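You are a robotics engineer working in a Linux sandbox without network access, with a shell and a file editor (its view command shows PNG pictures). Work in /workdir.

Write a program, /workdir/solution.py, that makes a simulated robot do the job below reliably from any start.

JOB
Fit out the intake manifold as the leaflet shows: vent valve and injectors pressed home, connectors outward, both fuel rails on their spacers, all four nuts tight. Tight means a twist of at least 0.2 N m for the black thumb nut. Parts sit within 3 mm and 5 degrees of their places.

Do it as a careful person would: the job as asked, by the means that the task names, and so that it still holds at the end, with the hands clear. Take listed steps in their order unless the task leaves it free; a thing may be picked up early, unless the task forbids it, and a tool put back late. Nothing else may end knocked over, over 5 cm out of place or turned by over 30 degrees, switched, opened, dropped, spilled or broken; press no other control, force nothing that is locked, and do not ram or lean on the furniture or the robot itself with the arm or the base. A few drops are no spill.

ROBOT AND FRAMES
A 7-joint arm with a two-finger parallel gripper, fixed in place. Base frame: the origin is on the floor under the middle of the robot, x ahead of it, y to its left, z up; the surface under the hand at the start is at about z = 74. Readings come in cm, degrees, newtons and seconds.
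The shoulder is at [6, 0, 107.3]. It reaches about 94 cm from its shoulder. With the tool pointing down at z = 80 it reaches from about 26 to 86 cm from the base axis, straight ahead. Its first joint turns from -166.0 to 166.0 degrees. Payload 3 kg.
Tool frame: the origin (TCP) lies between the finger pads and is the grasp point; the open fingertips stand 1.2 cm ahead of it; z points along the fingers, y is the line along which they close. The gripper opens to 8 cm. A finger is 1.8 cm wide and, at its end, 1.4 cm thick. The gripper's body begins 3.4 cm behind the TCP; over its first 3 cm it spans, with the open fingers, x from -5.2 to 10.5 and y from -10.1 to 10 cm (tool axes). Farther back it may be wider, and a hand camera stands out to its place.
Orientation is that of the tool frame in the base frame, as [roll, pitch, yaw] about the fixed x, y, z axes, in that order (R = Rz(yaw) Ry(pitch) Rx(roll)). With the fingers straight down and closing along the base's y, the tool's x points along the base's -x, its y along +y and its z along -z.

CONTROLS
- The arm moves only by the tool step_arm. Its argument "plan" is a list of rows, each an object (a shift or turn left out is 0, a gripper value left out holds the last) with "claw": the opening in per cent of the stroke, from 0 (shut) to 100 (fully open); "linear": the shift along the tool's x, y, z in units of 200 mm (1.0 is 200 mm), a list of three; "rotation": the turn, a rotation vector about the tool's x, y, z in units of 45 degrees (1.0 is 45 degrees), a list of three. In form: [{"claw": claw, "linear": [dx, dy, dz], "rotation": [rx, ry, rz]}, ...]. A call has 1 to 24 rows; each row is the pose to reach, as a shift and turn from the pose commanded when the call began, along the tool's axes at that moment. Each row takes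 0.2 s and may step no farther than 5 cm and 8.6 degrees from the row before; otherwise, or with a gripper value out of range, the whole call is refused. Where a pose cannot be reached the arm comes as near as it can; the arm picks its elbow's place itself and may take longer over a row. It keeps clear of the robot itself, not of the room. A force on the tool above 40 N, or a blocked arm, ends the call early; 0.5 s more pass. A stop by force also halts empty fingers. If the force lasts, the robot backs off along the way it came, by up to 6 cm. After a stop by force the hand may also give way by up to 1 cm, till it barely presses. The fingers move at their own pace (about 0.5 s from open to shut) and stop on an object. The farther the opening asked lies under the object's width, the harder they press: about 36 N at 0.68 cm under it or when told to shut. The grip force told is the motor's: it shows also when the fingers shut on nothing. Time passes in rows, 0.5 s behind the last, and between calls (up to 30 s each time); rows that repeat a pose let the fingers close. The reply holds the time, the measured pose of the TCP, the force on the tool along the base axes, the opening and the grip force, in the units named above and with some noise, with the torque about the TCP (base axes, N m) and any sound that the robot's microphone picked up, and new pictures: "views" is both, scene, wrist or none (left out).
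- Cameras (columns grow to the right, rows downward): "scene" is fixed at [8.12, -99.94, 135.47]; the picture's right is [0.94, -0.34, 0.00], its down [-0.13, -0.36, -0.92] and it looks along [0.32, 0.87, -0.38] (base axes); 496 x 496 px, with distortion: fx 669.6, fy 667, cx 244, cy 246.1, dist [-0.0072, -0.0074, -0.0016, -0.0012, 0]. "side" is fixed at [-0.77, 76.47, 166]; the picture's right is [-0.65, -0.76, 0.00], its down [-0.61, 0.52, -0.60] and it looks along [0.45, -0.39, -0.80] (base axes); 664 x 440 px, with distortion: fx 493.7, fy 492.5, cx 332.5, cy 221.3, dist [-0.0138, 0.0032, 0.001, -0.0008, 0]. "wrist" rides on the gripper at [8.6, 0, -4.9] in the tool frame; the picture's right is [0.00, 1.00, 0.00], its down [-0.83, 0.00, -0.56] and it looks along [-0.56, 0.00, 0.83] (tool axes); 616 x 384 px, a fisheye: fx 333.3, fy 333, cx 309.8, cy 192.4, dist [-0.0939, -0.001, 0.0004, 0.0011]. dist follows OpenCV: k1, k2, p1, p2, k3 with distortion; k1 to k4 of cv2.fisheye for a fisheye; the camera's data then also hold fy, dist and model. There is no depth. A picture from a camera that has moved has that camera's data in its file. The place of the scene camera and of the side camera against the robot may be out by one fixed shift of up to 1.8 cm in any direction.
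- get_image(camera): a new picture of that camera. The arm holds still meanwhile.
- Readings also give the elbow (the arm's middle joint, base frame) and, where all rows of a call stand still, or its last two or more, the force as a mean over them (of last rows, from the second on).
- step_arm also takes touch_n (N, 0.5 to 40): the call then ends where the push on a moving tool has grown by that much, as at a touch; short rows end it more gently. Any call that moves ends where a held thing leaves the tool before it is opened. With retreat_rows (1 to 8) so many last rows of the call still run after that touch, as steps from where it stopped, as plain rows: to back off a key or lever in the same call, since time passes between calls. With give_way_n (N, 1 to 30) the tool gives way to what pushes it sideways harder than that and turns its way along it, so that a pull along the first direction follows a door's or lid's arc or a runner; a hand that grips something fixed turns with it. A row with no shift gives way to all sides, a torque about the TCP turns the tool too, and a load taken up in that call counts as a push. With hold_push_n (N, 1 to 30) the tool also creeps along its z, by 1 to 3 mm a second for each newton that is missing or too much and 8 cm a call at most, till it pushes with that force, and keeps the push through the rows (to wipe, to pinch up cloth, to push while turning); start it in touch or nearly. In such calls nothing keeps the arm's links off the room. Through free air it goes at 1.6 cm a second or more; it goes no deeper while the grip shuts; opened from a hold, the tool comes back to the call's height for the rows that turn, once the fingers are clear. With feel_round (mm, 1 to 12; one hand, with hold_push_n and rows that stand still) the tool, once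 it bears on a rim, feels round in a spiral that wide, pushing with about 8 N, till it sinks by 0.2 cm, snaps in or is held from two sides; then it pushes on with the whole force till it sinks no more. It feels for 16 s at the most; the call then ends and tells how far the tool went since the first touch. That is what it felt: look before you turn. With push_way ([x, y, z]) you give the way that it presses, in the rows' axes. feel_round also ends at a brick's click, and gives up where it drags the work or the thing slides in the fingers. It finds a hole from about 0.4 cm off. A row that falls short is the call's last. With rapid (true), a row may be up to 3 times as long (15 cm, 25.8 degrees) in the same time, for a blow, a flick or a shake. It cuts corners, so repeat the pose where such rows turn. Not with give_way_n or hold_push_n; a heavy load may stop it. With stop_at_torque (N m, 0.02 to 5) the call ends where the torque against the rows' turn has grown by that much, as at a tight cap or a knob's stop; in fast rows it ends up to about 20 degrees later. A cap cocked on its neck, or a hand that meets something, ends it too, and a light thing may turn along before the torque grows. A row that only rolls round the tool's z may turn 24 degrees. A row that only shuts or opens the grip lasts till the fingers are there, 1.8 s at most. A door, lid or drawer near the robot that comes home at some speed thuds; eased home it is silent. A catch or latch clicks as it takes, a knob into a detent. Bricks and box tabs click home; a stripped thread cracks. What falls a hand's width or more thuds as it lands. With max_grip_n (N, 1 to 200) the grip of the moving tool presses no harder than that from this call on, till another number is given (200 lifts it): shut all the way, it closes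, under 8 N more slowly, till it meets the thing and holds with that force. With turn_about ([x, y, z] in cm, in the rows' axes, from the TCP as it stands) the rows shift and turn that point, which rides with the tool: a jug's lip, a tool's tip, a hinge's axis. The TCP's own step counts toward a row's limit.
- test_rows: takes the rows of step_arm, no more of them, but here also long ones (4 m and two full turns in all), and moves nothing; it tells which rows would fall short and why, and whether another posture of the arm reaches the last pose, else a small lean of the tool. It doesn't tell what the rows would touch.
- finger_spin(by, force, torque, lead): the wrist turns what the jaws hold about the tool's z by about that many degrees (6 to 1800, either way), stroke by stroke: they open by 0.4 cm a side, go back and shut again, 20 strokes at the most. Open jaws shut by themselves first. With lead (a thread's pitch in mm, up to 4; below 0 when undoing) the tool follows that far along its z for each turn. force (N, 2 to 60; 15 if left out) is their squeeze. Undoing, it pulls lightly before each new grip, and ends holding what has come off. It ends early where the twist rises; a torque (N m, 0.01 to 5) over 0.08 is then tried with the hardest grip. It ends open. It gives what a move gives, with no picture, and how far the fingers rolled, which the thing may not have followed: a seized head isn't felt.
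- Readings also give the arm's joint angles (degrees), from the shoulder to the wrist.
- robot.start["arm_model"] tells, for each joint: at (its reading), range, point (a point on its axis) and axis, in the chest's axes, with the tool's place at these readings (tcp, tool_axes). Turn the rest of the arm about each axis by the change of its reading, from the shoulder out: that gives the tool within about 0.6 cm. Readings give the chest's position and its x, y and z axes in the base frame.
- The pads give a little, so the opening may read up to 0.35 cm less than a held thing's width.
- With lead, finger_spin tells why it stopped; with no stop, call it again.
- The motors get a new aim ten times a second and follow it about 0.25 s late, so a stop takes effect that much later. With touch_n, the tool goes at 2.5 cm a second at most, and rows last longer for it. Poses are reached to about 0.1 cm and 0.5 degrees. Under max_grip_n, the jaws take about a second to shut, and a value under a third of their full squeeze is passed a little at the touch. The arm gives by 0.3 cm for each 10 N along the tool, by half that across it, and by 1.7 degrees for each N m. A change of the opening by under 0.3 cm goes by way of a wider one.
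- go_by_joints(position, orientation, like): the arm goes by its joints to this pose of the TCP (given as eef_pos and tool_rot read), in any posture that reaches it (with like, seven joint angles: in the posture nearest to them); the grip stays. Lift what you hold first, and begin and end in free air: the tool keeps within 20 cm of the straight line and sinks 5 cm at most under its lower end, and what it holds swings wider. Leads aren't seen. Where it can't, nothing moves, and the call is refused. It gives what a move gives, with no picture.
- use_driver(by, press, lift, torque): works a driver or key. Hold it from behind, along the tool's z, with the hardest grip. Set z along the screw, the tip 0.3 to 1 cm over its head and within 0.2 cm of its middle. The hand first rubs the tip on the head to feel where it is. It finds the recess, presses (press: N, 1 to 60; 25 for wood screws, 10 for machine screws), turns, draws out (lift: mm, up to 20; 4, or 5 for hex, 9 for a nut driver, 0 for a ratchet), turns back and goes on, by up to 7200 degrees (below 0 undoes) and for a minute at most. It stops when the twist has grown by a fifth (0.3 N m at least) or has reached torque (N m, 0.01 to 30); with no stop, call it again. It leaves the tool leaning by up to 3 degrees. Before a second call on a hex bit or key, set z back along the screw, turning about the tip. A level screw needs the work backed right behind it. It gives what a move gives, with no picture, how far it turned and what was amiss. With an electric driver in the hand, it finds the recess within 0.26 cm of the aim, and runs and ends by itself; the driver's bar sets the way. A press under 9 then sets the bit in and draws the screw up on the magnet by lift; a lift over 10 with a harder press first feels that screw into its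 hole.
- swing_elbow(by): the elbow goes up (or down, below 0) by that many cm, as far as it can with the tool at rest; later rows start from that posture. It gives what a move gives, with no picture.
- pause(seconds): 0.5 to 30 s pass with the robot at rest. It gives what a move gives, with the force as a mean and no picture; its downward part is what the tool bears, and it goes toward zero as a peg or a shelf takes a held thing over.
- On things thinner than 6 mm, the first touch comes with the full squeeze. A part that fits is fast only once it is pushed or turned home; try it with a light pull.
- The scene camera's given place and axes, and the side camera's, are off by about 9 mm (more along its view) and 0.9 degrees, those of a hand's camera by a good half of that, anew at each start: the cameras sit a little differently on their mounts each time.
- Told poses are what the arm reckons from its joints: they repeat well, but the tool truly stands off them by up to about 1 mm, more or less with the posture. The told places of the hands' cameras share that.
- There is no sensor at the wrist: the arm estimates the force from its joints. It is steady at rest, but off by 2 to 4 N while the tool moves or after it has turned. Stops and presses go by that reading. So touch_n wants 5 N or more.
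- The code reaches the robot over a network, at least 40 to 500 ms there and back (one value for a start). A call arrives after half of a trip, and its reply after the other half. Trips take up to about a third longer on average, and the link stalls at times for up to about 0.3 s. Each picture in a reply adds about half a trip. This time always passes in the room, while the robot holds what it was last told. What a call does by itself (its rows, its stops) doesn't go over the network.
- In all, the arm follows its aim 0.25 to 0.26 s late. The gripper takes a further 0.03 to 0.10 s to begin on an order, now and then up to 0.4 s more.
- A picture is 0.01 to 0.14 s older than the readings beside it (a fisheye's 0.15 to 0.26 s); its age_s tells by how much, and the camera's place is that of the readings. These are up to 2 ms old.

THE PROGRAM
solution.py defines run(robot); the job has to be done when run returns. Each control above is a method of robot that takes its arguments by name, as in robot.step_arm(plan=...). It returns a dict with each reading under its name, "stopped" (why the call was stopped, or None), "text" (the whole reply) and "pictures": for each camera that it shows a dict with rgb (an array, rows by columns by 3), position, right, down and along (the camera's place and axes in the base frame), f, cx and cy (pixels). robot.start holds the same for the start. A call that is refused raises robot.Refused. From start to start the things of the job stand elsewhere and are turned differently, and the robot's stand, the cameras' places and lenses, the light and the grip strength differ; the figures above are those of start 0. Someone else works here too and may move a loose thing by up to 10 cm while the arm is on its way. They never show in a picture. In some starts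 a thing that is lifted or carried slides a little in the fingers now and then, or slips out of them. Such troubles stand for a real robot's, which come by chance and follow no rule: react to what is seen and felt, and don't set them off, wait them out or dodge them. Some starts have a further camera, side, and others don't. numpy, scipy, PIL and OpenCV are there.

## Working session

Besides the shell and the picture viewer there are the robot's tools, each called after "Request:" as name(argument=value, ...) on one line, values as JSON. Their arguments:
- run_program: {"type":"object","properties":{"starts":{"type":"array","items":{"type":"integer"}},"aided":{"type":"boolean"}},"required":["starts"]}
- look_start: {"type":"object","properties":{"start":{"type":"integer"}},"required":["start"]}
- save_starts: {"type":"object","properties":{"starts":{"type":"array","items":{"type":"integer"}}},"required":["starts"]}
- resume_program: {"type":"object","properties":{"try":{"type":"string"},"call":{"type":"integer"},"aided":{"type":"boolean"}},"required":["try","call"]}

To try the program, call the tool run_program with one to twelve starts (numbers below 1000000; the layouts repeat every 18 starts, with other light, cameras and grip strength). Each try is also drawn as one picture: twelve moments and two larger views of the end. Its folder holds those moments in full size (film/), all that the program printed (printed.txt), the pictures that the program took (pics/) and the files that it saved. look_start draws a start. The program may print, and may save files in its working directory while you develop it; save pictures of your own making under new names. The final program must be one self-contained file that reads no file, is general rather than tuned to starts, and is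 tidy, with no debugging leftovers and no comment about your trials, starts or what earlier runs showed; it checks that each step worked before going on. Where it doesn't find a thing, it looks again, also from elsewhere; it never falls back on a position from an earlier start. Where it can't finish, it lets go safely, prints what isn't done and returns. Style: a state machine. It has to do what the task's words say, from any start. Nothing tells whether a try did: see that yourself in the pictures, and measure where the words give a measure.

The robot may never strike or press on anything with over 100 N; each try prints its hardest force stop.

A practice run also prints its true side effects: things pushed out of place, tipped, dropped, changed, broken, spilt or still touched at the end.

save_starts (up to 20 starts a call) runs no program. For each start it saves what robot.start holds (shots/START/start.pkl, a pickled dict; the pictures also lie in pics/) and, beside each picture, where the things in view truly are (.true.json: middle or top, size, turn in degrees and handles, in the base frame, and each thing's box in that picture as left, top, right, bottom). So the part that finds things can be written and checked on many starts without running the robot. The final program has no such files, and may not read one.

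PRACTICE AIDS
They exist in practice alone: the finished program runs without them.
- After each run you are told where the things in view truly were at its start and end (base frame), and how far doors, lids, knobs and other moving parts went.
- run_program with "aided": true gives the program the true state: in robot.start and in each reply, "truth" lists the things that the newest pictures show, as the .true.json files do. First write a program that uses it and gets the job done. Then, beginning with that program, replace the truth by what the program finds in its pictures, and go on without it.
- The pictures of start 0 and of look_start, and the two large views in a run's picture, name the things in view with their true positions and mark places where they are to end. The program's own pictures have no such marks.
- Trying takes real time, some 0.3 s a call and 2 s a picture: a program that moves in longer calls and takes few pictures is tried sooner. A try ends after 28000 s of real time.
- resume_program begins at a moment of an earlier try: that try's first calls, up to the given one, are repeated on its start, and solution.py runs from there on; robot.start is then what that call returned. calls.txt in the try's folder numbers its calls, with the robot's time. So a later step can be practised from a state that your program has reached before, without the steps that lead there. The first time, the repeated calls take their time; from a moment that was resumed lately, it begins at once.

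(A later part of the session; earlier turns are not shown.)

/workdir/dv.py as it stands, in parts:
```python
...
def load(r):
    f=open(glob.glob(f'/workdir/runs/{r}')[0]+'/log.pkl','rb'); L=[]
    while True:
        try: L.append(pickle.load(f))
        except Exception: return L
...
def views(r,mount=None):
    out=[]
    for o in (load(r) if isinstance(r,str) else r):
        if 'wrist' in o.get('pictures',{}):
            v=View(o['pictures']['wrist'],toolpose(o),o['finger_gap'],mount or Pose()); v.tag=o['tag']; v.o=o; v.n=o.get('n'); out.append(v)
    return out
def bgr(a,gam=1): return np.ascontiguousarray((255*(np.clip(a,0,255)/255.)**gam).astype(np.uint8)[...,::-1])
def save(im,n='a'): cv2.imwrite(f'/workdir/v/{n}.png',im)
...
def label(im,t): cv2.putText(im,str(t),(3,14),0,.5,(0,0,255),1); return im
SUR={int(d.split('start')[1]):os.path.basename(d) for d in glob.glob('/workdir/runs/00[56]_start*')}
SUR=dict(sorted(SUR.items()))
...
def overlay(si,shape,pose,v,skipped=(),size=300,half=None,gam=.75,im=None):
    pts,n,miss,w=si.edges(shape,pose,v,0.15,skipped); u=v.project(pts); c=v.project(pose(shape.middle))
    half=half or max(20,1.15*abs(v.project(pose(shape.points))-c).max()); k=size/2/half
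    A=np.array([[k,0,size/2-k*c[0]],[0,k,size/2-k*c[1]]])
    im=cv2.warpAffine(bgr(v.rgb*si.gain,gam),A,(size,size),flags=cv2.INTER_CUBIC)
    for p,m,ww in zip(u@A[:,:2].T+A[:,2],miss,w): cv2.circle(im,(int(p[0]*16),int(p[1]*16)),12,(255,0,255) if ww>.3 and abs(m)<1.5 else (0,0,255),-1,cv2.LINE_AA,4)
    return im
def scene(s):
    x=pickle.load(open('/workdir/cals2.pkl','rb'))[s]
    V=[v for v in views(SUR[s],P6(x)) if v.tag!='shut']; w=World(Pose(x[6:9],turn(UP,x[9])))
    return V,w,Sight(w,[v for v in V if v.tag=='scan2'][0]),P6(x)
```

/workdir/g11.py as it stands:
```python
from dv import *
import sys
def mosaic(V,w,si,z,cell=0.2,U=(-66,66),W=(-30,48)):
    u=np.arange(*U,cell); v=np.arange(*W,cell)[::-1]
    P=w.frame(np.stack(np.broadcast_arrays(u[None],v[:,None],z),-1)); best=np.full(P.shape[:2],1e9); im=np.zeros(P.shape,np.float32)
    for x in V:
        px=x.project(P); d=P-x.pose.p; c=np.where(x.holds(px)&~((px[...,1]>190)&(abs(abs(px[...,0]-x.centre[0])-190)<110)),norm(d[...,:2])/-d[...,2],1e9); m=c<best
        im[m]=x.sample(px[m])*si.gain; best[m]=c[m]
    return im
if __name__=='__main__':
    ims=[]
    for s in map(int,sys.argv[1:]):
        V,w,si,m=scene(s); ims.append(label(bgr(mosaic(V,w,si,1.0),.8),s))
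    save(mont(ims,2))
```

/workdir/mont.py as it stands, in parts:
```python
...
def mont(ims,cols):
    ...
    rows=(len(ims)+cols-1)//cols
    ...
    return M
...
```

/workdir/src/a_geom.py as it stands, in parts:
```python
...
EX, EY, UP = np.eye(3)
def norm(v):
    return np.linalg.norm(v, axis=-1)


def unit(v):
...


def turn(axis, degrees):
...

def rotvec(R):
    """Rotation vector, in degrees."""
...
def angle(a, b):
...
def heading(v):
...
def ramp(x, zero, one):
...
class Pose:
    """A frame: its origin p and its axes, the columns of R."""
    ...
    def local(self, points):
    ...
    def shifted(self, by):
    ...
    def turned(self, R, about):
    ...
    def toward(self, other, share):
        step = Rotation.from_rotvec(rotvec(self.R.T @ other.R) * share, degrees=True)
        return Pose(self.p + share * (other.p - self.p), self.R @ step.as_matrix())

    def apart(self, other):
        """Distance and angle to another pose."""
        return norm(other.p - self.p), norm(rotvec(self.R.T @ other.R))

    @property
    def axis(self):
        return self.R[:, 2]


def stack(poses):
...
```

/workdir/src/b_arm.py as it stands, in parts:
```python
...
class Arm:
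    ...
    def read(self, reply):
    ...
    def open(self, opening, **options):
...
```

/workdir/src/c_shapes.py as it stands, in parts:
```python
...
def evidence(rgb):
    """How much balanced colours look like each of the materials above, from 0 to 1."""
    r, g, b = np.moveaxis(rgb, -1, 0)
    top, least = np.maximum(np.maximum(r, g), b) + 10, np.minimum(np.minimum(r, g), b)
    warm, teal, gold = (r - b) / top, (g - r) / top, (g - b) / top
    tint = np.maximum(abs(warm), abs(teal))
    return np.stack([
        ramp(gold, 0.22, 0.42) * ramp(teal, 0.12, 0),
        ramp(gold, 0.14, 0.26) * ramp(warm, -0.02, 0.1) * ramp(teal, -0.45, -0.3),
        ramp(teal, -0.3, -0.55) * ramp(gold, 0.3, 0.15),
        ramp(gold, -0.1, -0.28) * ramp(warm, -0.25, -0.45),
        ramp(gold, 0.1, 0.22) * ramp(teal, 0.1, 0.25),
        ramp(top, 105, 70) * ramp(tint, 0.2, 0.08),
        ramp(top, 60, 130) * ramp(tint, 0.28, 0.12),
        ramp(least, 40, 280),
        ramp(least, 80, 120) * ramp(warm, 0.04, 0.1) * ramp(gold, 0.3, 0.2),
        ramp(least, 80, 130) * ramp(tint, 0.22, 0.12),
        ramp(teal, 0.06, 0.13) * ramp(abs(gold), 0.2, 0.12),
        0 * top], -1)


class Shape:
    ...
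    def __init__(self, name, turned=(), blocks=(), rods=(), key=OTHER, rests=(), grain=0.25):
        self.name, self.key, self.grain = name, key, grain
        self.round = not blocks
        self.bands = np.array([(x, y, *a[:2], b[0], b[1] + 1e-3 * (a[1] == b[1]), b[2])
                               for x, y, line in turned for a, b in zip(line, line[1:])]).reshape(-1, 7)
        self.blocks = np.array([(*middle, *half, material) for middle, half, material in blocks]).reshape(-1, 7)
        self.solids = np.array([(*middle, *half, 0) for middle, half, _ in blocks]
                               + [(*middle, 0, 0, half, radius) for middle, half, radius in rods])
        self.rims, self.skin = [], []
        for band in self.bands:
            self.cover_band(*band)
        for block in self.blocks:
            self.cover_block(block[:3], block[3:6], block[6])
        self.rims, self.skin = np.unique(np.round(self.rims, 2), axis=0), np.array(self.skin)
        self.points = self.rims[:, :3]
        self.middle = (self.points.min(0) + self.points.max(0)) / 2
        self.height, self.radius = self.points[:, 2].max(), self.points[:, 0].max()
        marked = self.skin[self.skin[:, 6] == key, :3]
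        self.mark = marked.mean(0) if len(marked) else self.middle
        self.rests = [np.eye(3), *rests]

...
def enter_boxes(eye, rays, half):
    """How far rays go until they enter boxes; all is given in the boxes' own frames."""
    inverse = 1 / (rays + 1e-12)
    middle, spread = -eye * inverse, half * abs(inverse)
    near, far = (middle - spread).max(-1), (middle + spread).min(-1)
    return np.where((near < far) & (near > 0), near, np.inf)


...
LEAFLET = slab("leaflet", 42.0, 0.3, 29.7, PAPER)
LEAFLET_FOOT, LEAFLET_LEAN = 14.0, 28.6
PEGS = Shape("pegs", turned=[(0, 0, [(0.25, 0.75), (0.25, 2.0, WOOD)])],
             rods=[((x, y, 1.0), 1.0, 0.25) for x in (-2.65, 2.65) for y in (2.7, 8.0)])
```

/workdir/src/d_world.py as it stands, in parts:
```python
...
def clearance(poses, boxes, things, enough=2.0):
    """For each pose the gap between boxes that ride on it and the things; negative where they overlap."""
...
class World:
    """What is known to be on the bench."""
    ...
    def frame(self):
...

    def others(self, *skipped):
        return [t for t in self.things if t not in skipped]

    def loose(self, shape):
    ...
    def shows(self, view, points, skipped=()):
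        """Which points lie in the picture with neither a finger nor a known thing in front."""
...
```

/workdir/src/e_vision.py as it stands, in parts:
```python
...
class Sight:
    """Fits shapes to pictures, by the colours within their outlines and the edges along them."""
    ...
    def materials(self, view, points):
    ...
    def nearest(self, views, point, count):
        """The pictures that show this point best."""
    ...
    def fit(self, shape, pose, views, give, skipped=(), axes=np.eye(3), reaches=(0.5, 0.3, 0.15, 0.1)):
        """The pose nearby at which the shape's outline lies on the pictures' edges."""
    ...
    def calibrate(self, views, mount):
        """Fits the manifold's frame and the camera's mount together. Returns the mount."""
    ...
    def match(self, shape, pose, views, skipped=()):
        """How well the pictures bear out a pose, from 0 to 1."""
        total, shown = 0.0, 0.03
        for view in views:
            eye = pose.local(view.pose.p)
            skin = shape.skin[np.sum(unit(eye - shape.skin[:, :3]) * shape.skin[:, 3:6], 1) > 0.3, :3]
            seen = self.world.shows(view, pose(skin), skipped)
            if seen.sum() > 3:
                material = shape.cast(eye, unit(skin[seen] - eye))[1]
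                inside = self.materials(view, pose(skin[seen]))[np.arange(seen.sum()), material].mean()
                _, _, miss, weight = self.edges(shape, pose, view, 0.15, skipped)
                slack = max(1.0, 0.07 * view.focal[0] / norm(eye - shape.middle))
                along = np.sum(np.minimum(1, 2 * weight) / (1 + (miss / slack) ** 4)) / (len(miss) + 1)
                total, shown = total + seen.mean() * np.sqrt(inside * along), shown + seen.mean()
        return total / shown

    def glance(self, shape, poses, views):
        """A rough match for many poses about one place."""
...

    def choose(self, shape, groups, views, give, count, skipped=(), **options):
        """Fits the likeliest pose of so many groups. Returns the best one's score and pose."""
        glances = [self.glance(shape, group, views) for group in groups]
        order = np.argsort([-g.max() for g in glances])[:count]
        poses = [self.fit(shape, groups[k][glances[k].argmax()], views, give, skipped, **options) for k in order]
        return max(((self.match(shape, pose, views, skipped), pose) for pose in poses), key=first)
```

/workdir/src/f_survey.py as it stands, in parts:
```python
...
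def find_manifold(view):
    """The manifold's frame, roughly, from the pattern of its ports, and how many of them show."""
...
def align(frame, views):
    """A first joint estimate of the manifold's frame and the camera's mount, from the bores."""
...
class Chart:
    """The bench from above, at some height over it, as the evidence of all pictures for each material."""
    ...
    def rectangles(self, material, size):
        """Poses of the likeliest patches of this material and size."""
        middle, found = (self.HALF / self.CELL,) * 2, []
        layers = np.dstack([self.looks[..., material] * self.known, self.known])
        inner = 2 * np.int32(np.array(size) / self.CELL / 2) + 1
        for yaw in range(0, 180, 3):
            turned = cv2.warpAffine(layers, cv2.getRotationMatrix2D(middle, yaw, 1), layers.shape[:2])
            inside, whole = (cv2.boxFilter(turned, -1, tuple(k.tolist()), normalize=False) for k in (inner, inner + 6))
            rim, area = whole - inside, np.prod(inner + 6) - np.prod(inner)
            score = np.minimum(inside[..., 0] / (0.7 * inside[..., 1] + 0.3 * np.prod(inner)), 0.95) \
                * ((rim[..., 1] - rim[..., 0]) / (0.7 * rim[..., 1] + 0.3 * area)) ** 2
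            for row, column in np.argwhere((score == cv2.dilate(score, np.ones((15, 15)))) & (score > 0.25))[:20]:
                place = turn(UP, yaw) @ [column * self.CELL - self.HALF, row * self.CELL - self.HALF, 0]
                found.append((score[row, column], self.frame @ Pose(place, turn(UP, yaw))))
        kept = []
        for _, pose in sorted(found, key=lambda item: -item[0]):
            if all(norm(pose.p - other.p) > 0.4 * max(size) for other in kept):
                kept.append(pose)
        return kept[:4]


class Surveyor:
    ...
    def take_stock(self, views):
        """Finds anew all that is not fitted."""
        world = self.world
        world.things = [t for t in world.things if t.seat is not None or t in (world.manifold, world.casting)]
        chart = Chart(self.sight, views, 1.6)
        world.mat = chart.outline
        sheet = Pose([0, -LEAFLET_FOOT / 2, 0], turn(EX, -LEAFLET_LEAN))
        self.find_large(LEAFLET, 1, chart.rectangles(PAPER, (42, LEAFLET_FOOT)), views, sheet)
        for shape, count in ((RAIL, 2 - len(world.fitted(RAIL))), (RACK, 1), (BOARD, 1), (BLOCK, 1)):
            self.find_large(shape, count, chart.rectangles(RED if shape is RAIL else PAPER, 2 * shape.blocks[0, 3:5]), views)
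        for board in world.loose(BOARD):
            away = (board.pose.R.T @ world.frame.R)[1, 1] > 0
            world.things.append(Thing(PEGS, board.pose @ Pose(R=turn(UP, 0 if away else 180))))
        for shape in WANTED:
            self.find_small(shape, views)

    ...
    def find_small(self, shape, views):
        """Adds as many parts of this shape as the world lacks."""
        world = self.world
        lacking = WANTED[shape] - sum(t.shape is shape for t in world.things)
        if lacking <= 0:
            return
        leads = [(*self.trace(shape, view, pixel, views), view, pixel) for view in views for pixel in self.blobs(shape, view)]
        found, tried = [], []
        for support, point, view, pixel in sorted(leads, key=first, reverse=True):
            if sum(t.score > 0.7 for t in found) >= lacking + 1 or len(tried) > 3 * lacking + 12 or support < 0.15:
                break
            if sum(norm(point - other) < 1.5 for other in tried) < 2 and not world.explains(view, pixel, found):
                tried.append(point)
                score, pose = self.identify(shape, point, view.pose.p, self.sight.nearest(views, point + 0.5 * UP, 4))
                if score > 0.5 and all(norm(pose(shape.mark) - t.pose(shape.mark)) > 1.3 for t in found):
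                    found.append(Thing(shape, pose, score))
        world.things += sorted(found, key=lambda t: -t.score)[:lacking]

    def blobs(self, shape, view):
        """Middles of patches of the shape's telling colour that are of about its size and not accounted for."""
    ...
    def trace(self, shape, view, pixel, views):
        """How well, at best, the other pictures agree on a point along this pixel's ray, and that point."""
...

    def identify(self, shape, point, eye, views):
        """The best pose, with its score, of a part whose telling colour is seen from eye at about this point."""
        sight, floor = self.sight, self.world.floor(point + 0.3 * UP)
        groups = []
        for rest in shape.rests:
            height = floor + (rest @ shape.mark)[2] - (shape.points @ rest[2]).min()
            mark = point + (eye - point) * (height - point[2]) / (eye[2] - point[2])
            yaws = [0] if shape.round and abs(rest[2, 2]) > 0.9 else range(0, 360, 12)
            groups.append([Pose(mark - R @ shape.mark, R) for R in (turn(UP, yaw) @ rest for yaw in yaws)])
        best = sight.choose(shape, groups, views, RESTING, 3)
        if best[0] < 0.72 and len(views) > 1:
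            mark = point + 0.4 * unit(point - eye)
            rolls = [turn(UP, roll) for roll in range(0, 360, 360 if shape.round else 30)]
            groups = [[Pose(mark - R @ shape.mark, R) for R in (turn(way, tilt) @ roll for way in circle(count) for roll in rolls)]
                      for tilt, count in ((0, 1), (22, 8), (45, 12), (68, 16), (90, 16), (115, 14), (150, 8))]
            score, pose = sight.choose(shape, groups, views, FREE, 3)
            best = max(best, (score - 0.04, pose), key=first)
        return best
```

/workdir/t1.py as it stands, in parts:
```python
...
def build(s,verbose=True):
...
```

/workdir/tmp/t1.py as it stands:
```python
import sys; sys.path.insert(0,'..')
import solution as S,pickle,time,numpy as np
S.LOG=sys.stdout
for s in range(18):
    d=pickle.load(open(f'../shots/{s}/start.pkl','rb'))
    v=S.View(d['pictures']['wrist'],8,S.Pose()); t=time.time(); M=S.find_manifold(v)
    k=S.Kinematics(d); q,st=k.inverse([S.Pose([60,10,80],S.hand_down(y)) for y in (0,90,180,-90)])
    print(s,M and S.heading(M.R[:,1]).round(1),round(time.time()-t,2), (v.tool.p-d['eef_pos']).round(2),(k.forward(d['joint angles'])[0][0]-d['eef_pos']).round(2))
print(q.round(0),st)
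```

```bash
cd /workdir && python3 - <<'E'
s=open('src/c_shapes.py').read()
s=s.replace("ramp(top, 105, 70) * ramp(tint, 0.2, 0.08)","ramp(top, 130, 90) * ramp(tint, 0.26, 0.15)")
s=s.replace("ramp(teal, 0.06, 0.13) * ramp(abs(gold), 0.2, 0.12)","ramp(teal, 0.14, 0.24) * ramp(abs(gold), 0.2, 0.12)")
s=s.replace('''    near, far = (middle - spread).max(-1), (middle + spread).min(-1)
''','''    near, far = middle - spread, middle + spread
    near = np.maximum(np.maximum(near[..., 0], near[..., 1]), near[..., 2])
    far = np.minimum(np.minimum(far[..., 0], far[..., 1]), far[..., 2])
''')
open('src/c_shapes.py','w').write(s)
s=open('src/a_geom.py').read()
s=s.replace('''    return np.linalg.norm(v, axis=-1)''','''    return np.sqrt(np.einsum("...i,...i", v, v))''')
open('src/a_geom.py','w').write(s)
s=open('src/e_vision.py').read()
s=s.replace("total, shown = 0.0, 0.03","total, shown = 0.0, 0.12").replace("slack = max(1.0, 0.07","slack = max(1.4, 0.08")
open('src/e_vision.py','w').write(s)
s=open('src/f_survey.py').read()
s=s.replace('''                if score > 0.5 and all(norm(pose(shape.mark) - t.pose(shape.mark)) > 1.3 for t in found):''',
'''                if score > 0.45 and clearance([pose], [(*shape.core, 0.01, 0.01, 0.01)], world.bulky + found)[0] > 0.3:''')
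s=s.replace("if sum(t.score > 0.7 for t in found) >= lacking + 1 or","if sum(t.score > 0.62 for t in found) >= lacking + 1 or")
open('src/f_survey.py','w').write(s)
s=open('src/c_shapes.py').read()
s=s.replace('''        marked = self.skin''','''        self.core = self.middle * UP
        marked = self.skin''')
open('src/c_shapes.py','w').write(s)
s=open('src/d_world.py').read()
s=s.replace('''    def others(self''','''    @property
    def bulky(self):
        return [t for t in self.things if t.shape is not PEGS]

    def others(self''')
open('src/d_world.py','w').write(s)
s=open('src/e_vision.py').read()
s=s.replace('''        return max(((self.match(shape, pose, views, skipped), pose) for pose in poses), key=first)''',
'''        return max(((self.match(shape, o, views, skipped) - 0.06 * (shape.round and o.axis[2] < 0.9), o) for o in poses), key=first)''')
open('src/e_vision.py','w').write(s)
E
(python3 t1.py 0 1 2 3 4 5 6 > tmp/o1 2>&1 &  python3 t1.py 7 8 9 10 11 12 14 > tmp/o2 2>&1; wait); cat tmp/o1 tmp/o2 | sed 's/(0.[0-2],0)/+/g'
```

```text
0 7.9 [ 0.   0.  -0.   0.  -0.   0.1  0.  -0.   0. ] t 0.7 14.9
    leaet 0.81 | fueil 0.84(0.3,0) 0.82+ | injck 0.77 | pegrd 0.89 | injor 0.74+ 0.73+ 0.69+ 0.65+ 0.62+ 0.60(0.3,0) 0.57(0.3,0) 0.53+ | venve 0.84[t0] | spaer 0.91+ 0.90+ 0.88+ 0.85+ | nutut 0.89+ 0.86[t0] 0.82[t0] 0.78+
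1 7.9 [-0.   0.1 -0.   0.1  0.   0.1  0.  -0.  -0. ] t 0.7 16.3
    leaet 0.85 | fueil 0.83+ 0.78+ | injck 0.85 | pegrd 0.58 | valck 0.84 | injor 0.70+ 0.69+ 0.67(0.3,0) 0.61+ 0.59+ 0.59+ 0.55+ 0.48(0.3,0) | venve 0.82[t0] | spaer 0.89+ 0.88+ 0.87(0.3,0) 0.63+ | nutut 0.79+ 0.78+ 0.65[t0] 0.63[t0]
2 7.9 [ 0.   0.  -0.   0.  -0.   0.2 -0.  -0.   0. ] t 0.7 16.8
    leaet 0.83 | fueil 0.83+ 0.81+ | injck 0.81 | pegrd 0.88 | valck 0.60 | injor 0.71+ 0.71+ 0.67+ 0.65+ 0.65+ 0.62+ 0.62+ 0.60+ | venve 0.88[t0] | spaer 0.92+ 0.91+ 0.90+ 0.85[t0] | nutut 0.77+ 0.71+ 0.64(0.3,0) 0.60[t0]
3 7.9 [-0.   0.  -0.   0.1  0.1 -0.1  0.   0.   0. ] t 0.7 15.5
    leaet 0.84 | fueil 0.85(0.3,0) 0.84+ | injck 0.91 | pegrd 0.88 | valck 0.75 | injor 0.70+ 0.68+ 0.67+ 0.66+ 0.66+ 0.64+ 0.63+ 0.60(1.6,0) | venve 0.83[t0] | spaer 0.92+ 0.90+ 0.89+ 0.88+ | nutut 0.91[t0] 0.89+ 0.88[t0] 0.80+
4 7.9 [-0. -0.  0. -0.  0. -0.  0.  0. -0.] t 0.7 14.7
    leaet 0.84 | fueil 0.83+ 0.79+ | injck 0.82 | pegrd 0.88 | valck 0.83 | injor 0.72+ 0.71+ 0.71+ 0.70+ 0.70+ 0.67+ 0.64+ 0.57+ | venve 0.87[t0] | spaer 0.93+ 0.91+ 0.86+ 0.76+ | nutut 0.89[t0] 0.85+ 0.80+ 0.73[t0]
5 7.9 [-0.2  0.   0.   0.1  0.3 -0.5 -0.   0.  -0. ] t 0.6 14.4
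    fueil 0.74(0.5,0) 0.71+ | injck 0.84 | pegrd 0.77 | valck 0.68 | injor 0.66+ 0.65(0.3,0) 0.63+ 0.59(0.3,0) 0.56(0.3,0) 0.55(0.4,0) 0.54(0.4,0) 0.52+ | venve 0.72[t0] | spaer 0.88+ 0.77+ 0.73(0.4,0) 0.62+ | nutut 0.85+ 0.67[t0] 0.63[t0] 0.61+
6 7.9 [-0.2  0.1 -0.2  0.   0.3 -0.1  0.   0.   0.2] t 0.5 13.5
    leaet 0.80 | fueil 0.78+ 0.77+ | injck 0.79 | pegrd 0.85 | valck 0.65 | injor 0.65+ 0.65+ 0.63+ 0.63+ 0.61(0.3,0) 0.61+ 0.58+ 0.57+ | venve 0.80[t0] | spaer 0.88+ 0.87+ 0.86+ 0.70+ | nutut 0.82+ 0.81[t0] 0.81+ 0.78[t0]
7 7.9 [-0.   0.   0.1  0.1  0.   0.1  0.  -0.  -0.1] t 0.7 16.2
    leaet 0.82 | fueil 0.83+ 0.77+ | injck 0.86 | pegrd 0.67 | valck 0.86 | injor 0.67+ 0.67+ 0.64(1.3,0) 0.60(0.3,-6) 0.58+ 0.54+ 0.48(0.6,-10) | venve 0.83[t0] | spaer 0.92+ 0.90+ 0.89+ 0.65(0.9,0) | nutut 0.85(0.4,12) 0.80[t0] 0.69+ 0.68[t0]
    MISSED [('fuel injector', array([-22.3,   7.3,   1.6]))]
8 7.9 [-0.1  0.1 -0.   0.2  0.1 -0.2 -0.   0.   0. ] t 0.7 15.9
    leaet 0.83 | fueil 0.80+ 0.79+ | injck 0.88 | pegrd 0.88 | valck 0.89 | injor 0.75+ 0.73+ 0.68+ 0.66+ 0.66+ 0.66+ 0.64+ 0.48(0.3,0) | venve 0.88[t0] | spaer 0.92+ 0.91+ 0.90+ 0.87+ | nutut 0.88+ 0.87+ 0.76[t0] 0.75[t0]
9 7.9 [-0.1  0.   0.   0.1  0.2 -0.4 -0.  -0.  -0. ] t 0.7 14.8
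    leaet 0.73 | fueil 0.79(0.3,0) 0.78+ | injck 0.83 | pegrd 0.77 | valck 0.78 | injor 0.67(0.3,1) 0.67+ 0.61+ 0.59(0.3,0) 0.58(0.2,8) 0.57(0.3,0) 0.57(0.4,0) 0.54(0.3,0) | venve 0.80[t0] | spaer 0.81+ 0.79+ 0.77(0.8,9) 0.67+ | nutut 0.81+ 0.78[t0] 0.76+ 0.65[t0]
10 7.9 [-0.2  0.1 -0.   0.1  0.3 -0.4  0.  -0.   0. ] t 0.7 17.9
    leaet 0.78 | fueil 0.78(0.3,0) 0.78+ | injck 0.84 | pegrd 0.81 | valck 0.65 | injor 0.65+ 0.63(0.3,0) 0.63(0.3,0) 0.62+ 0.62(0.3,0) 0.62+ 0.62(0.4,0) 0.54+ | venve 0.83[t0] | spaer 0.87+ 0.83+ 0.83(0.4,0) 0.65+ | nutut 0.71[t0] 0.69(0.3,0) 0.69[t0] 0.68(0.3,0)
11 7.9 [-0.   0.  -0.   0.1  0.   0.1 -0.  -0.   0. ] t 0.6 14.4
    fueil 0.83+ 0.75+ | injck 0.77 | pegrd 0.89 | valck 0.72 | injor 0.70+ 0.68+ 0.65+ 0.62+ 0.59(0.3,0) 0.58(0.3,0) 0.56+ 0.56+ | venve 0.91[t0] | spaer 0.92+ 0.90+ 0.89+ 0.76+ | nutut 0.87[t0] 0.84+ 0.83+ 0.77[t0]
12 8.0 [-0.1 -0.  -0.1 -0.1  0.2 -0.1  0.   0.   0.1] t 0.5 15.6
    leaet 0.82 | fueil 0.80(0.3,0) 0.79(0.4,0) | injck 0.85 | pegrd 0.86 | valck 0.78 | injor 0.67(0.3,0) 0.66(0.4,0) 0.63(0.4,0) 0.62(0.4,0) 0.58(0.8,-7) 0.56(0.3,0) 0.49(0.4,0) | venve 0.75[t0] | spaer 0.88(0.3,0) 0.73(0.3,2) 0.72(0.3,0) 0.69(0.3,0) | nutut 0.85[t0] 0.83[t0] 0.79(0.3,0) 0.76(0.3,179)
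    MISSED [('fuel injector', array([-12.9, -12.4,   2.7]))]
14 7.9 [-0.   0.1 -0.1  0.1  0.   0.  -0.  -0.   0. ] t 0.6 13.6
    leaet 0.83 | fueil 0.83+ 0.83+ | injck 0.83 | pegrd 0.91 | valck 0.85 | injor 0.69+ 0.68+ 0.66+ 0.65+ 0.62+ 0.60+ 0.57+ | venve 0.82[t0] | spaer 0.93+ 0.92+ 0.86+ 0.85+ | nutut 0.87[t0] 0.76+ 0.76+ 0.69[t0]
    MISSED [('fuel injector', array([-25.9,   4.5,   2.8]))]
```

```bash
cd /workdir && cat > g16.py <<'E'
from t1 import *
for s in (5,9,10,6,12):
    V=[v for v in views(SUR[s]) if v.tag not in('shut',)]; x=pickle.load(open('cals2.pkl','rb'))[s]
    sc=[v for v in V if v.tag=='scan2'][0]; M,n=find_manifold(sc); C=[v for v in V if v.tag[:3] in('sca','cal')]
    def pr(M,m): print(s,len(C),(np.r_[m.p,rotvec(m.R),M.p,heading(M.R[:,0])]-x).round(2))
    M,m=align(M,C); pr(M,m); w=World(M); si=Sight(w,sc)
    for k in range(3): m=si.calibrate(C,m); pr(w.frame,m)
E
python3 g16.py
```

```text
5 6 [-0.08  0.09  0.1   0.17  0.1  -0.51 -0.02 -0.02 -0.23  0.59]
5 6 [-0.18  0.04  0.02  0.09  0.26 -0.51 -0.01  0.01 -0.02  0.56]
5 6 [-0.18  0.04  0.02  0.09  0.26 -0.51 -0.01  0.01 -0.02  0.56]
5 6 [-0.18  0.04  0.02  0.09  0.26 -0.51 -0.01  0.01 -0.02  0.56]
9 6 [-0.01  0.09  0.1   0.15  0.02 -0.23 -0.   -0.04 -0.22  0.28]
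9 6 [-0.14  0.03  0.03  0.06  0.21 -0.45 -0.01 -0.   -0.03  0.5 ]
9 6 [-0.14  0.03  0.03  0.06  0.21 -0.45 -0.01 -0.   -0.03  0.51]
9 6 [-0.14  0.03  0.03  0.06  0.22 -0.46 -0.01 -0.   -0.03  0.51]
10 6 [-0.11  0.01  0.04  0.06  0.18 -0.1  -0.05 -0.03 -0.21  0.17]
10 6 [-0.15  0.1  -0.05  0.14  0.26 -0.35  0.01 -0.    0.04  0.42]
10 6 [-0.16  0.1  -0.05  0.14  0.26 -0.35  0.01 -0.    0.04  0.42]
10 6 [-0.15  0.1  -0.05  0.14  0.26 -0.35  0.01 -0.    0.04  0.42]
6 5 [-0.14  0.17 -0.22  0.15  0.19  0.02 -0.01 -0.02  0.07  0.08]
6 5 [-0.16  0.08 -0.16  0.04  0.26 -0.1   0.    0.    0.18  0.15]
6 5 [-0.16  0.08 -0.16  0.04  0.26 -0.1   0.    0.    0.18  0.15]
6 5 [-0.16  0.08 -0.16  0.04  0.26 -0.1   0.    0.    0.18  0.15]
12 5 [-0.17 -0.02  0.01 -0.03  0.24  0.07  0.   -0.   -0.17  0.02]
12 5 [-0.14 -0.02 -0.09 -0.09  0.22 -0.08  0.01  0.    0.12  0.12]
12 5 [-0.15 -0.02 -0.09 -0.09  0.23 -0.11  0.01  0.    0.13  0.15]
12 5 [-0.15 -0.02 -0.09 -0.09  0.23 -0.12  0.01  0.    0.13  0.16]
```

```bash
cd /workdir && sed -i "s/C=\[v for v in V if v.tag\[:3\] in('sca','cal')\]/C=V/" t1.py && cat > g17.py <<'E'
from t1 import *
ims=[]
for s,c in ((7,(-22.3,7.3,1.6)),(12,(-12.9,-12.4,2.7)),(14,(-25.9,4.5,2.8))):
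    V,w,si,su=build(s); p=w.frame(c)
    print([(w.frame.local(t.middle).round(0).tolist(),round(t.score,2)) for t in w.loose(INJECTOR)])
    w.things=[t for t in w.things if not(t.shape is INJECTOR and norm(t.middle-p)<3)]
    L=sorted([(*su.trace(INJECTOR,v,px,V),v,px) for v in V for px in su.blobs(INJECTOR,v)],key=first,reverse=True)
    for sup,pt,v,px in L[:3]:
        N=si.nearest(V,pt+.5*UP,4); sc,po=su.identify(INJECTOR,pt,v.pose.p,N)
        print('  ',v.tag,round(sup,2),w.frame.local(pt),round(sc,2),angle(po.axis,UP).round(),clearance([po], [(*INJECTOR.core, 0.01, 0.01, 0.01)], w.bulky))
        if sup==L[0][0]: ims+=[label(overlay(si,INJECTOR,po,x,size=250),x.tag) for x in N]
for s in (5,11):
    V,w,si,m=scene(s); ch=Chart(si,V,1.6); ims.append(cv2.resize(bgr(np.dstack([ch.looks[...,PAPER],ch.looks[...,MAT],ch.known*.5])*255),(250,250)))
    print([(w.frame.local(o.p).round(1),heading(w.frame.R.T@o.R[:,0]).round()) for o in ch.rectangles(PAPER,(42,14))])
save(mont(ims,4))
E
python3 g17.py
```

```text
7 7.9 [ 0.  0.  0.  0. -0. -0. -0. -0.  0.] t 1.1 15.3
[([-17.0, -16.0, 1.0], np.float64(0.67)), ([-43.0, -11.0, 1.0], np.float64(0.66)), ([-4.0, -17.0, 1.0], np.float64(0.66)), ([-29.0, -19.0, -0.0], np.float64(0.65)), ([-39.0, 2.0, 1.0], np.float64(0.6)), ([-30.0, 14.0, 2.0], np.float64(0.58)), ([-13.0, -17.0, 1.0], np.float64(0.55))]
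   sur3 0.86 [-23.13   7.57   1.7 ] 0.29 58.0 [0.77]
   sur0 0.86 [-22.96   8.37   1.7 ] 0.32 58.0 [0.73]
   cal0 0.86 [-22.74   8.26   1.1 ] 0.32 58.0 [0.73]
12 8.0 [ 0.  0. -0.  0. -0. -0. -0. -0.  0.] t 1.1 16.6
[([-23.0, -15.0, 1.0], np.float64(0.67)), ([-17.0, -19.0, 1.0], np.float64(0.67)), ([-34.0, -17.0, 1.0], np.float64(0.63)), ([-27.0, 15.0, 1.0], np.float64(0.62)), ([-45.0, -3.0, 1.0], np.float64(0.61)), ([-15.0, 17.0, 1.0], np.float64(0.59))]
   cal1 0.87 [-40.38   2.51   0.8 ] 0.23 12.0 [2.]
   cal2 0.87 [-40.13   2.71   0.8 ] 0.35 58.0 [2.]
   sur3 0.86 [-39.97   2.76   0.8 ] 0.62 90.0 [2.]
14 7.9 [ 0.  0.  0.  0.  0. -0.  0.  0. -0.] t 1.1 15.1
[([-11.0, -16.0, 1.0], np.float64(0.69)), ([-22.0, -15.0, 1.0], np.float64(0.68)), ([-28.0, 13.0, 1.0], np.float64(0.66)), ([-30.0, -17.0, 1.0], np.float64(0.65)), ([-26.0, 5.0, 3.0], np.float64(0.62)), ([-38.0, -20.0, 1.0], np.float64(0.62)), ([-42.0, 9.0, 1.0], np.float64(0.6)), ([-46.0, -6.0, 1.0], np.float64(0.58))]
   sur1 0.8 [-25.26   4.16   2.6 ] 0.3 58.0 [0.81]
   sur2 0.8 [-25.06   3.96   2.9 ] 0.27 92.0 [1.17]
   cal1 0.78 [-25.41   4.3    4.7 ] 0.62 26.0 [1.16]
[(array([-31.5,   4. ,   0. ]), np.float64(90.0)), (array([30. ,  4.5,  0. ]), np.float64(90.0)), (array([15., -6.,  0.]), np.float64(-0.0)), (array([ 0., 29.,  0.]), np.float64(-0.0))]
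[(array([ 0.1, 27. ,  0. ]), np.float64(3.0)), (array([-31.5,   1.6,   0. ]), np.float64(87.0))]
```

View /workdir/v/a.png

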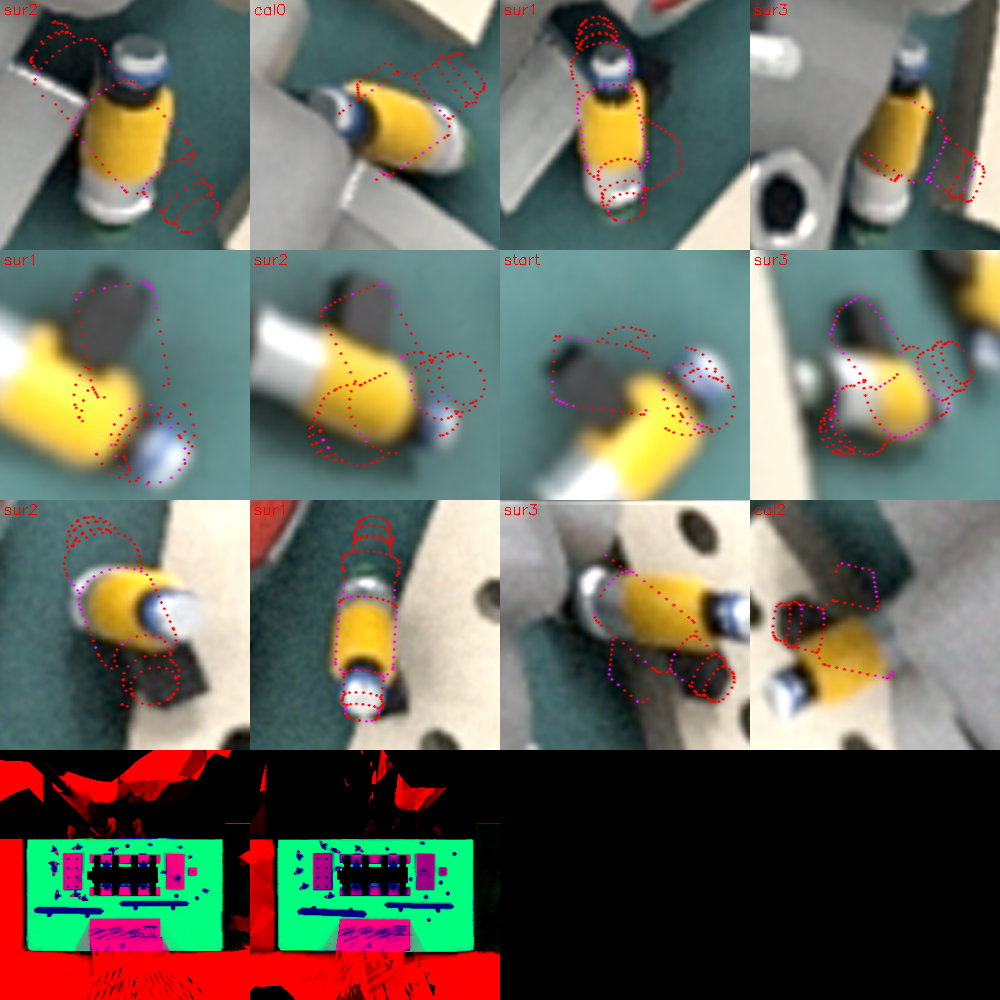

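```bash
cd /workdir && python3 - <<'E'
s=open('src/c_shapes.py').read()
s=s.replace("LEAFLET_FOOT, LEAFLET_LEAN = 14.0, 28.6","LEAFLET_LEAN = 28.6")
open('src/c_shapes.py','w').write(s)
s=open('src/f_survey.py').read()
s=s.replace("Pose([0, -LEAFLET_FOOT / 2, 0]","Pose([0, -14, 0]").replace("(42, LEAFLET_FOOT)","(42, 28)")
s=s.replace("& (score > 0.25))[:20]","& (score > 0.03 + 0.5 * score.max()))[:20]")
s=s.replace('''        sight, floor = self.sight, self.world.floor(point + 0.3 * UP)
        groups = []''','''        sight, point = self.sight, self.centre(shape, point, views)
        eye, floor, groups = views[0].pose.p, self.world.floor(point + 0.3 * UP), []''')
s=s.replace('''    def identify(self, shape, point, eye, views):
        """The best pose, with its score, of a part whose telling colour is seen from eye at about this point."""''','''    def centre(self, shape, point, views):
        """The middle of the space about point that has the shape's telling colour in all pictures."""
        points = point + np.mgrid[-6:7, -6:7, -6:10].reshape(3, -1).T * 0.35
        points = points[points[:, 2] > self.world.bench]
        agree, count = 1.0, 0
        for view in views:
            seen = self.world.shows(view, points)
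            agree, count = agree * np.where(seen, 0.03 + self.sight.materials(view, points)[:, shape.key], 0.4), count + seen
        for width in (2.5, 1.5):
            point = np.average(points, 0, 1e-12 + agree * (count > 0) * np.exp(-(norm(points - point) / width) ** 2 / 2))
        return point

    def identify(self, shape, point, views):
        """The best pose, with its score, of a part whose telling colour shows at about this point."""''')
s=s.replace("self.identify(shape, point, view.pose.p, self.sight","self.identify(shape, point, self.sight")
s=s.replace('''            mark = point + 0.4 * unit(point - eye)
''','').replace("[[Pose(mark - R @ shape.mark, R) for R in (turn(way","[[Pose(point - R @ shape.mark, R) for R in (turn(way")
s=s.replace("if best[0] < 0.72 and len(views) > 1:","if best[0] < 0.6 and len(views) > 1:")
open('src/f_survey.py','w').write(s)
s=open('src/e_vision.py').read()
s=s.replace('''    def choose(self''','''    def nudge(self, shape, pose, views, give, axes):
        """Improves a pose's rough match by trying others about it."""
        for steps in np.random.default_rng(0).normal(size=(3, 50, 6)) * give * [[[0.7]], [[0.45]], [[0.25]]]:
            turns = Rotation.from_rotvec(steps[:, 3:] @ axes.T, degrees=True).as_matrix()
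            middle = pose(shape.middle)
            poses = [pose] + [pose.turned(R, middle).shifted(axes @ step[:3]) for R, step in zip(turns, steps)]
            pose = poses[self.glance(shape, poses, views).argmax()]
        return pose

    def choose(self''')
s=s.replace("def choose(self, shape, groups, views, give, count, skipped=(), **options):","def choose(self, shape, groups, views, give, count, skipped=(), axes=np.eye(3)):")
s=s.replace('''        poses = [self.fit(shape, groups[k][glances[k].argmax()], views, give, skipped, **options) for k in order]
''','''        poses = [self.nudge(shape, groups[k][glances[k].argmax()], views, give, axes) for k in order]
        poses = [self.fit(shape, pose, views, give, skipped, axes) for pose in poses]
''')
open('src/e_vision.py','w').write(s)
E
(python3 t1.py 0 1 2 3 4 5 6 > tmp/o1 2>&1 &  python3 t1.py 7 8 9 10 11 12 14 > tmp/o2 2>&1; wait); cat tmp/o1 tmp/o2 | sed 's/(0.[0-2],0)/+/g; s/\[.*\] t / t /'
```

```text
0 7.9  t 1.1 18.4
    leaet 0.81 | fueil 0.84(0.3,0) 0.84+ | injck 0.78 | pegrd 0.89 | injor 0.74+ 0.73+ 0.70+ 0.65+ 0.63+ 0.62(0.3,0) 0.57(0.3,0) 0.56+ | venve 0.86[t0] | spaer 0.92+ 0.91+ 0.91+ 0.86+ | nutut 0.91+ 0.86[t0] 0.83[t0] 0.79(0.3,1)
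1 7.9  t 1.6 23.0
    leaet 0.85 | fueil 0.82+ 0.79+ | injck 0.85 | pegrd 0.59 | valck 0.85 | injor 0.69+ 0.69+ 0.66(0.3,0) 0.60+ 0.59+ 0.59+ 0.59+ 0.55+ | venve 0.82[t0] | spaer 0.90+ 0.88+ 0.88+ 0.64+ | nutut 0.80+ 0.78(0.1,1) 0.68[t0] 0.62[t21]
2 7.9  t 1.3 22.0
    leaet 0.84 | fueil 0.83+ 0.82+ | injck 0.81 | pegrd 0.88 | valck 0.62 | injor 0.72+ 0.71+ 0.67+ 0.65+ 0.64+ 0.63+ 0.63+ 0.61+ | venve 0.89[t0] | spaer 0.93+ 0.93+ 0.93+ 0.85[t0] | nutut 0.76+ 0.72+ 0.66+ 0.62[t0]
3 7.9  t 1.5 21.0
    leaet 0.84 | fueil 0.85(0.3,0) 0.85+ | injck 0.91 | pegrd 0.88 | valck 0.76 | injor 0.71+ 0.69+ 0.69+ 0.68+ 0.67+ 0.65+ 0.63+ 0.61+ | venve 0.86[t0] | spaer 0.92+ 0.90+ 0.89+ 0.88+ | nutut 0.91[t0] 0.88+ 0.87[t0] 0.82+
4 7.9  t 1.5 19.5
    leaet 0.83 | fueil 0.83+ 0.78+ | injck 0.83 | pegrd 0.88 | valck 0.84 | injor 0.72+ 0.71+ 0.71+ 0.71+ 0.70+ 0.68+ 0.64+ 0.59+ | venve 0.88[t0] | spaer 0.93+ 0.92+ 0.87+ 0.76+ | nutut 0.89[t0] 0.85+ 0.80+ 0.74[t0]
5 7.9  t 1.4 14.1
    leaet 0.84 | fueil 0.85+ 0.81+ | injck 0.89 | pegrd 0.88 | valck 0.76 | injor 0.71+ 0.71+ 0.69+ 0.67+ 0.66+ 0.65+ 0.63+ 0.61+ | venve 0.85[t0] | spaer 0.93+ 0.87+ 0.86+ 0.68+ | nutut 0.88+ 0.82[t0] 0.74+ 0.70[t0]
6 7.9  t 1.4 22.3
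    leaet 0.81 | fueil 0.80+ 0.77+ | injck 0.78 | pegrd 0.84 | valck 0.65 | injor 0.67+ 0.65+ 0.65+ 0.64+ 0.64+ 0.63+ 0.62+ | venve 0.82[t0] | spaer 0.89+ 0.86+ 0.86+ 0.70(0.1,1) | nutut 0.83[t1] 0.83+ 0.82+ 0.80[t1]
    MISSED [('fuel injector', array([-26.1,   7.7,   2.8]))]
7 7.9  t 1.2 19.8
    leaet 0.82 | fueil 0.83+ 0.78+ | injck 0.86 | pegrd 0.66 | valck 0.85 | injor 0.68+ 0.67+ 0.66+ 0.63+ 0.62+ 0.62+ 0.58+ | venve 0.83[t0] | spaer 0.91+ 0.89+ 0.89+ 0.75(0.3,1) | nutut 0.79[t0] 0.69+ 0.69[t0] 0.67(0.8,0)
    MISSED [('fuel injector', array([-22.3,   7.3,   1.5]))]
8 7.9  t 1.4 24.7
    leaet 0.83 | fueil 0.82+ 0.81+ | injck 0.89 | pegrd 0.90 | valck 0.87 | injor 0.75+ 0.73+ 0.70+ 0.69+ 0.69+ 0.69+ 0.66+ 0.66+ | venve 0.90[t0] | spaer 0.94+ 0.92+ 0.90+ 0.87+ | nutut 0.88+ 0.88+ 0.76[t0] 0.74[t0]
9 7.9  t 1.4 18.9
    leaet 0.85 | fueil 0.85+ 0.83+ | injck 0.89 | pegrd 0.89 | valck 0.85 | injor 0.75+ 0.74+ 0.72+ 0.72+ 0.68+ 0.67+ 0.64+ 0.61+ | venve 0.85[t0] | spaer 0.89+ 0.87+ 0.86+ 0.79+ | nutut 0.91[t0] 0.82+ 0.78+ 0.74[t0]
10 7.9  t 1.4 21.8
    leaet 0.85 | fueil 0.82+ 0.80+ | injck 0.88 | pegrd 0.89 | valck 0.69 | injor 0.72+ 0.70+ 0.69+ 0.67+ 0.67+ 0.66+ 0.62+ 0.62+ | venve 0.84[t0] | spaer 0.93+ 0.88+ 0.87+ 0.75+ | nutut 0.81[t0] 0.76[t0] 0.74+ 0.70(0.1,1)
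11 7.9  t 1.4 20.9
    leaet 0.81 | fueil 0.83+ 0.76+ | injck 0.78 | pegrd 0.89 | valck 0.73 | injor 0.71+ 0.69+ 0.66+ 0.63+ 0.60+ 0.59+ 0.58+ 0.57+ | venve 0.92[t0] | spaer 0.93+ 0.93+ 0.91+ 0.76+ | nutut 0.88[t0] 0.85+ 0.84+ 0.77[t1]
12 8.0  t 1.4 19.5
    leaet 0.84 | fueil 0.81+ 0.80(0.4,0) | injck 0.86 | pegrd 0.86 | valck 0.81 | injor 0.68+ 0.68(0.3,0) 0.64+ 0.63+ 0.63(0.3,0) 0.62(0.3,0) 0.62+ | venve 0.79[t0] | spaer 0.89+ 0.73+ 0.68+ 0.68(0.8,1) | nutut 0.88[t0] 0.87[t1] 0.82+ 0.80+
    MISSED [('fuel injector', array([-12.9, -12.4,   2.8]))]
14 7.9  t 2.2 21.3
    leaet 0.84 | fueil 0.84+ 0.83+ | injck 0.83 | pegrd 0.91 | valck 0.85 | injor 0.70+ 0.68+ 0.66+ 0.65+ 0.62+ 0.60(0.2,3) 0.60+ 0.58+ | venve 0.83[t0] | spaer 0.93+ 0.93+ 0.89+ 0.84+ | nutut 0.87[t0] 0.75+ 0.75+ 0.69[t0]
```

```bash
cd /workdir && cat > g17.py <<'E'
from t1 import *
ims=[]
for s,sh,c in ((7,INJECTOR,(-22.3,7.3,1.6)),(12,INJECTOR,(-12.9,-12.4,2.7)),(6,INJECTOR,(-26.1,7.7,2.8))):
    V,w,si,su=build(s); p=w.frame(c)
    w.things=[t for t in w.things if not(t.shape is sh and norm(t.middle-p)<3)]
    L=sorted([(*su.trace(sh,v,px,V),v,px) for v in V for px in su.blobs(sh,v)],key=first,reverse=True)
    for sup,pt,v,px in [l for l in L if norm(l[1]-p)<4][:3]:
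        N=si.nearest(V,pt+.5*UP,4); sc,po=su.identify(sh,pt,N)
        print('  ',v.tag,round(sup,2),w.frame.local(pt),w.frame.local(su.centre(sh,pt,N)),round(sc,2),angle(po.axis,UP).round(),clearance([po], [(*sh.core, 0.01, 0.01, 0.01)], w.bulky))
    ims+=[label(overlay(si,sh,po,x,size=250),x.tag) for x in N]
save(mont(ims,4))
E
python3 g17.py
```

```text
7 7.9 [ 0.  0.  0.  0. -0. -0. -0. -0.  0.] t 1.4 20.1
   sur3 0.86 [-23.13   7.57   1.7 ] [-22.46   7.52   2.41] 0.33 59.0 [0.68]
   sur0 0.86 [-22.96   8.37   1.7 ] [-22.46   7.53   2.39] 0.33 59.0 [0.68]
   cal0 0.86 [-22.74   8.26   1.1 ] [-22.47   7.53   2.34] 0.34 90.0 [0.36]
12 8.0 [ 0.  0. -0.  0. -0. -0. -0. -0.  0.] t 1.4 18.2
   sur0 0.77 [-12.9  -13.27   4.4 ] [-13.24 -13.14   3.86] 0.32 144.0 [1.86]
   scan 0.77 [-12.45 -13.15   4.1 ] [-13.22 -13.15   3.81] 0.38 147.0 [1.93]
   cal2 0.76 [-13.04 -13.5    2.3 ] [-13.21 -13.16   3.66] 0.38 147.0 [1.93]
6 7.9 [-0. -0. -0. -0.  0.  0.  0.  0.  0.] t 1.3 20.6
   cal2 0.87 [-26.26   7.69   2.3 ] [-25.34   7.67   3.13] 0.35 58.0 [0.29]
   cal0 0.87 [-25.87   8.13   2.3 ] [-25.35   7.68   3.11] 0.32 58.0 [0.29]
   scan 0.87 [-25.52   8.     2.6 ] [-25.34   7.67   3.16] 0.35 58.0 [0.29]
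```

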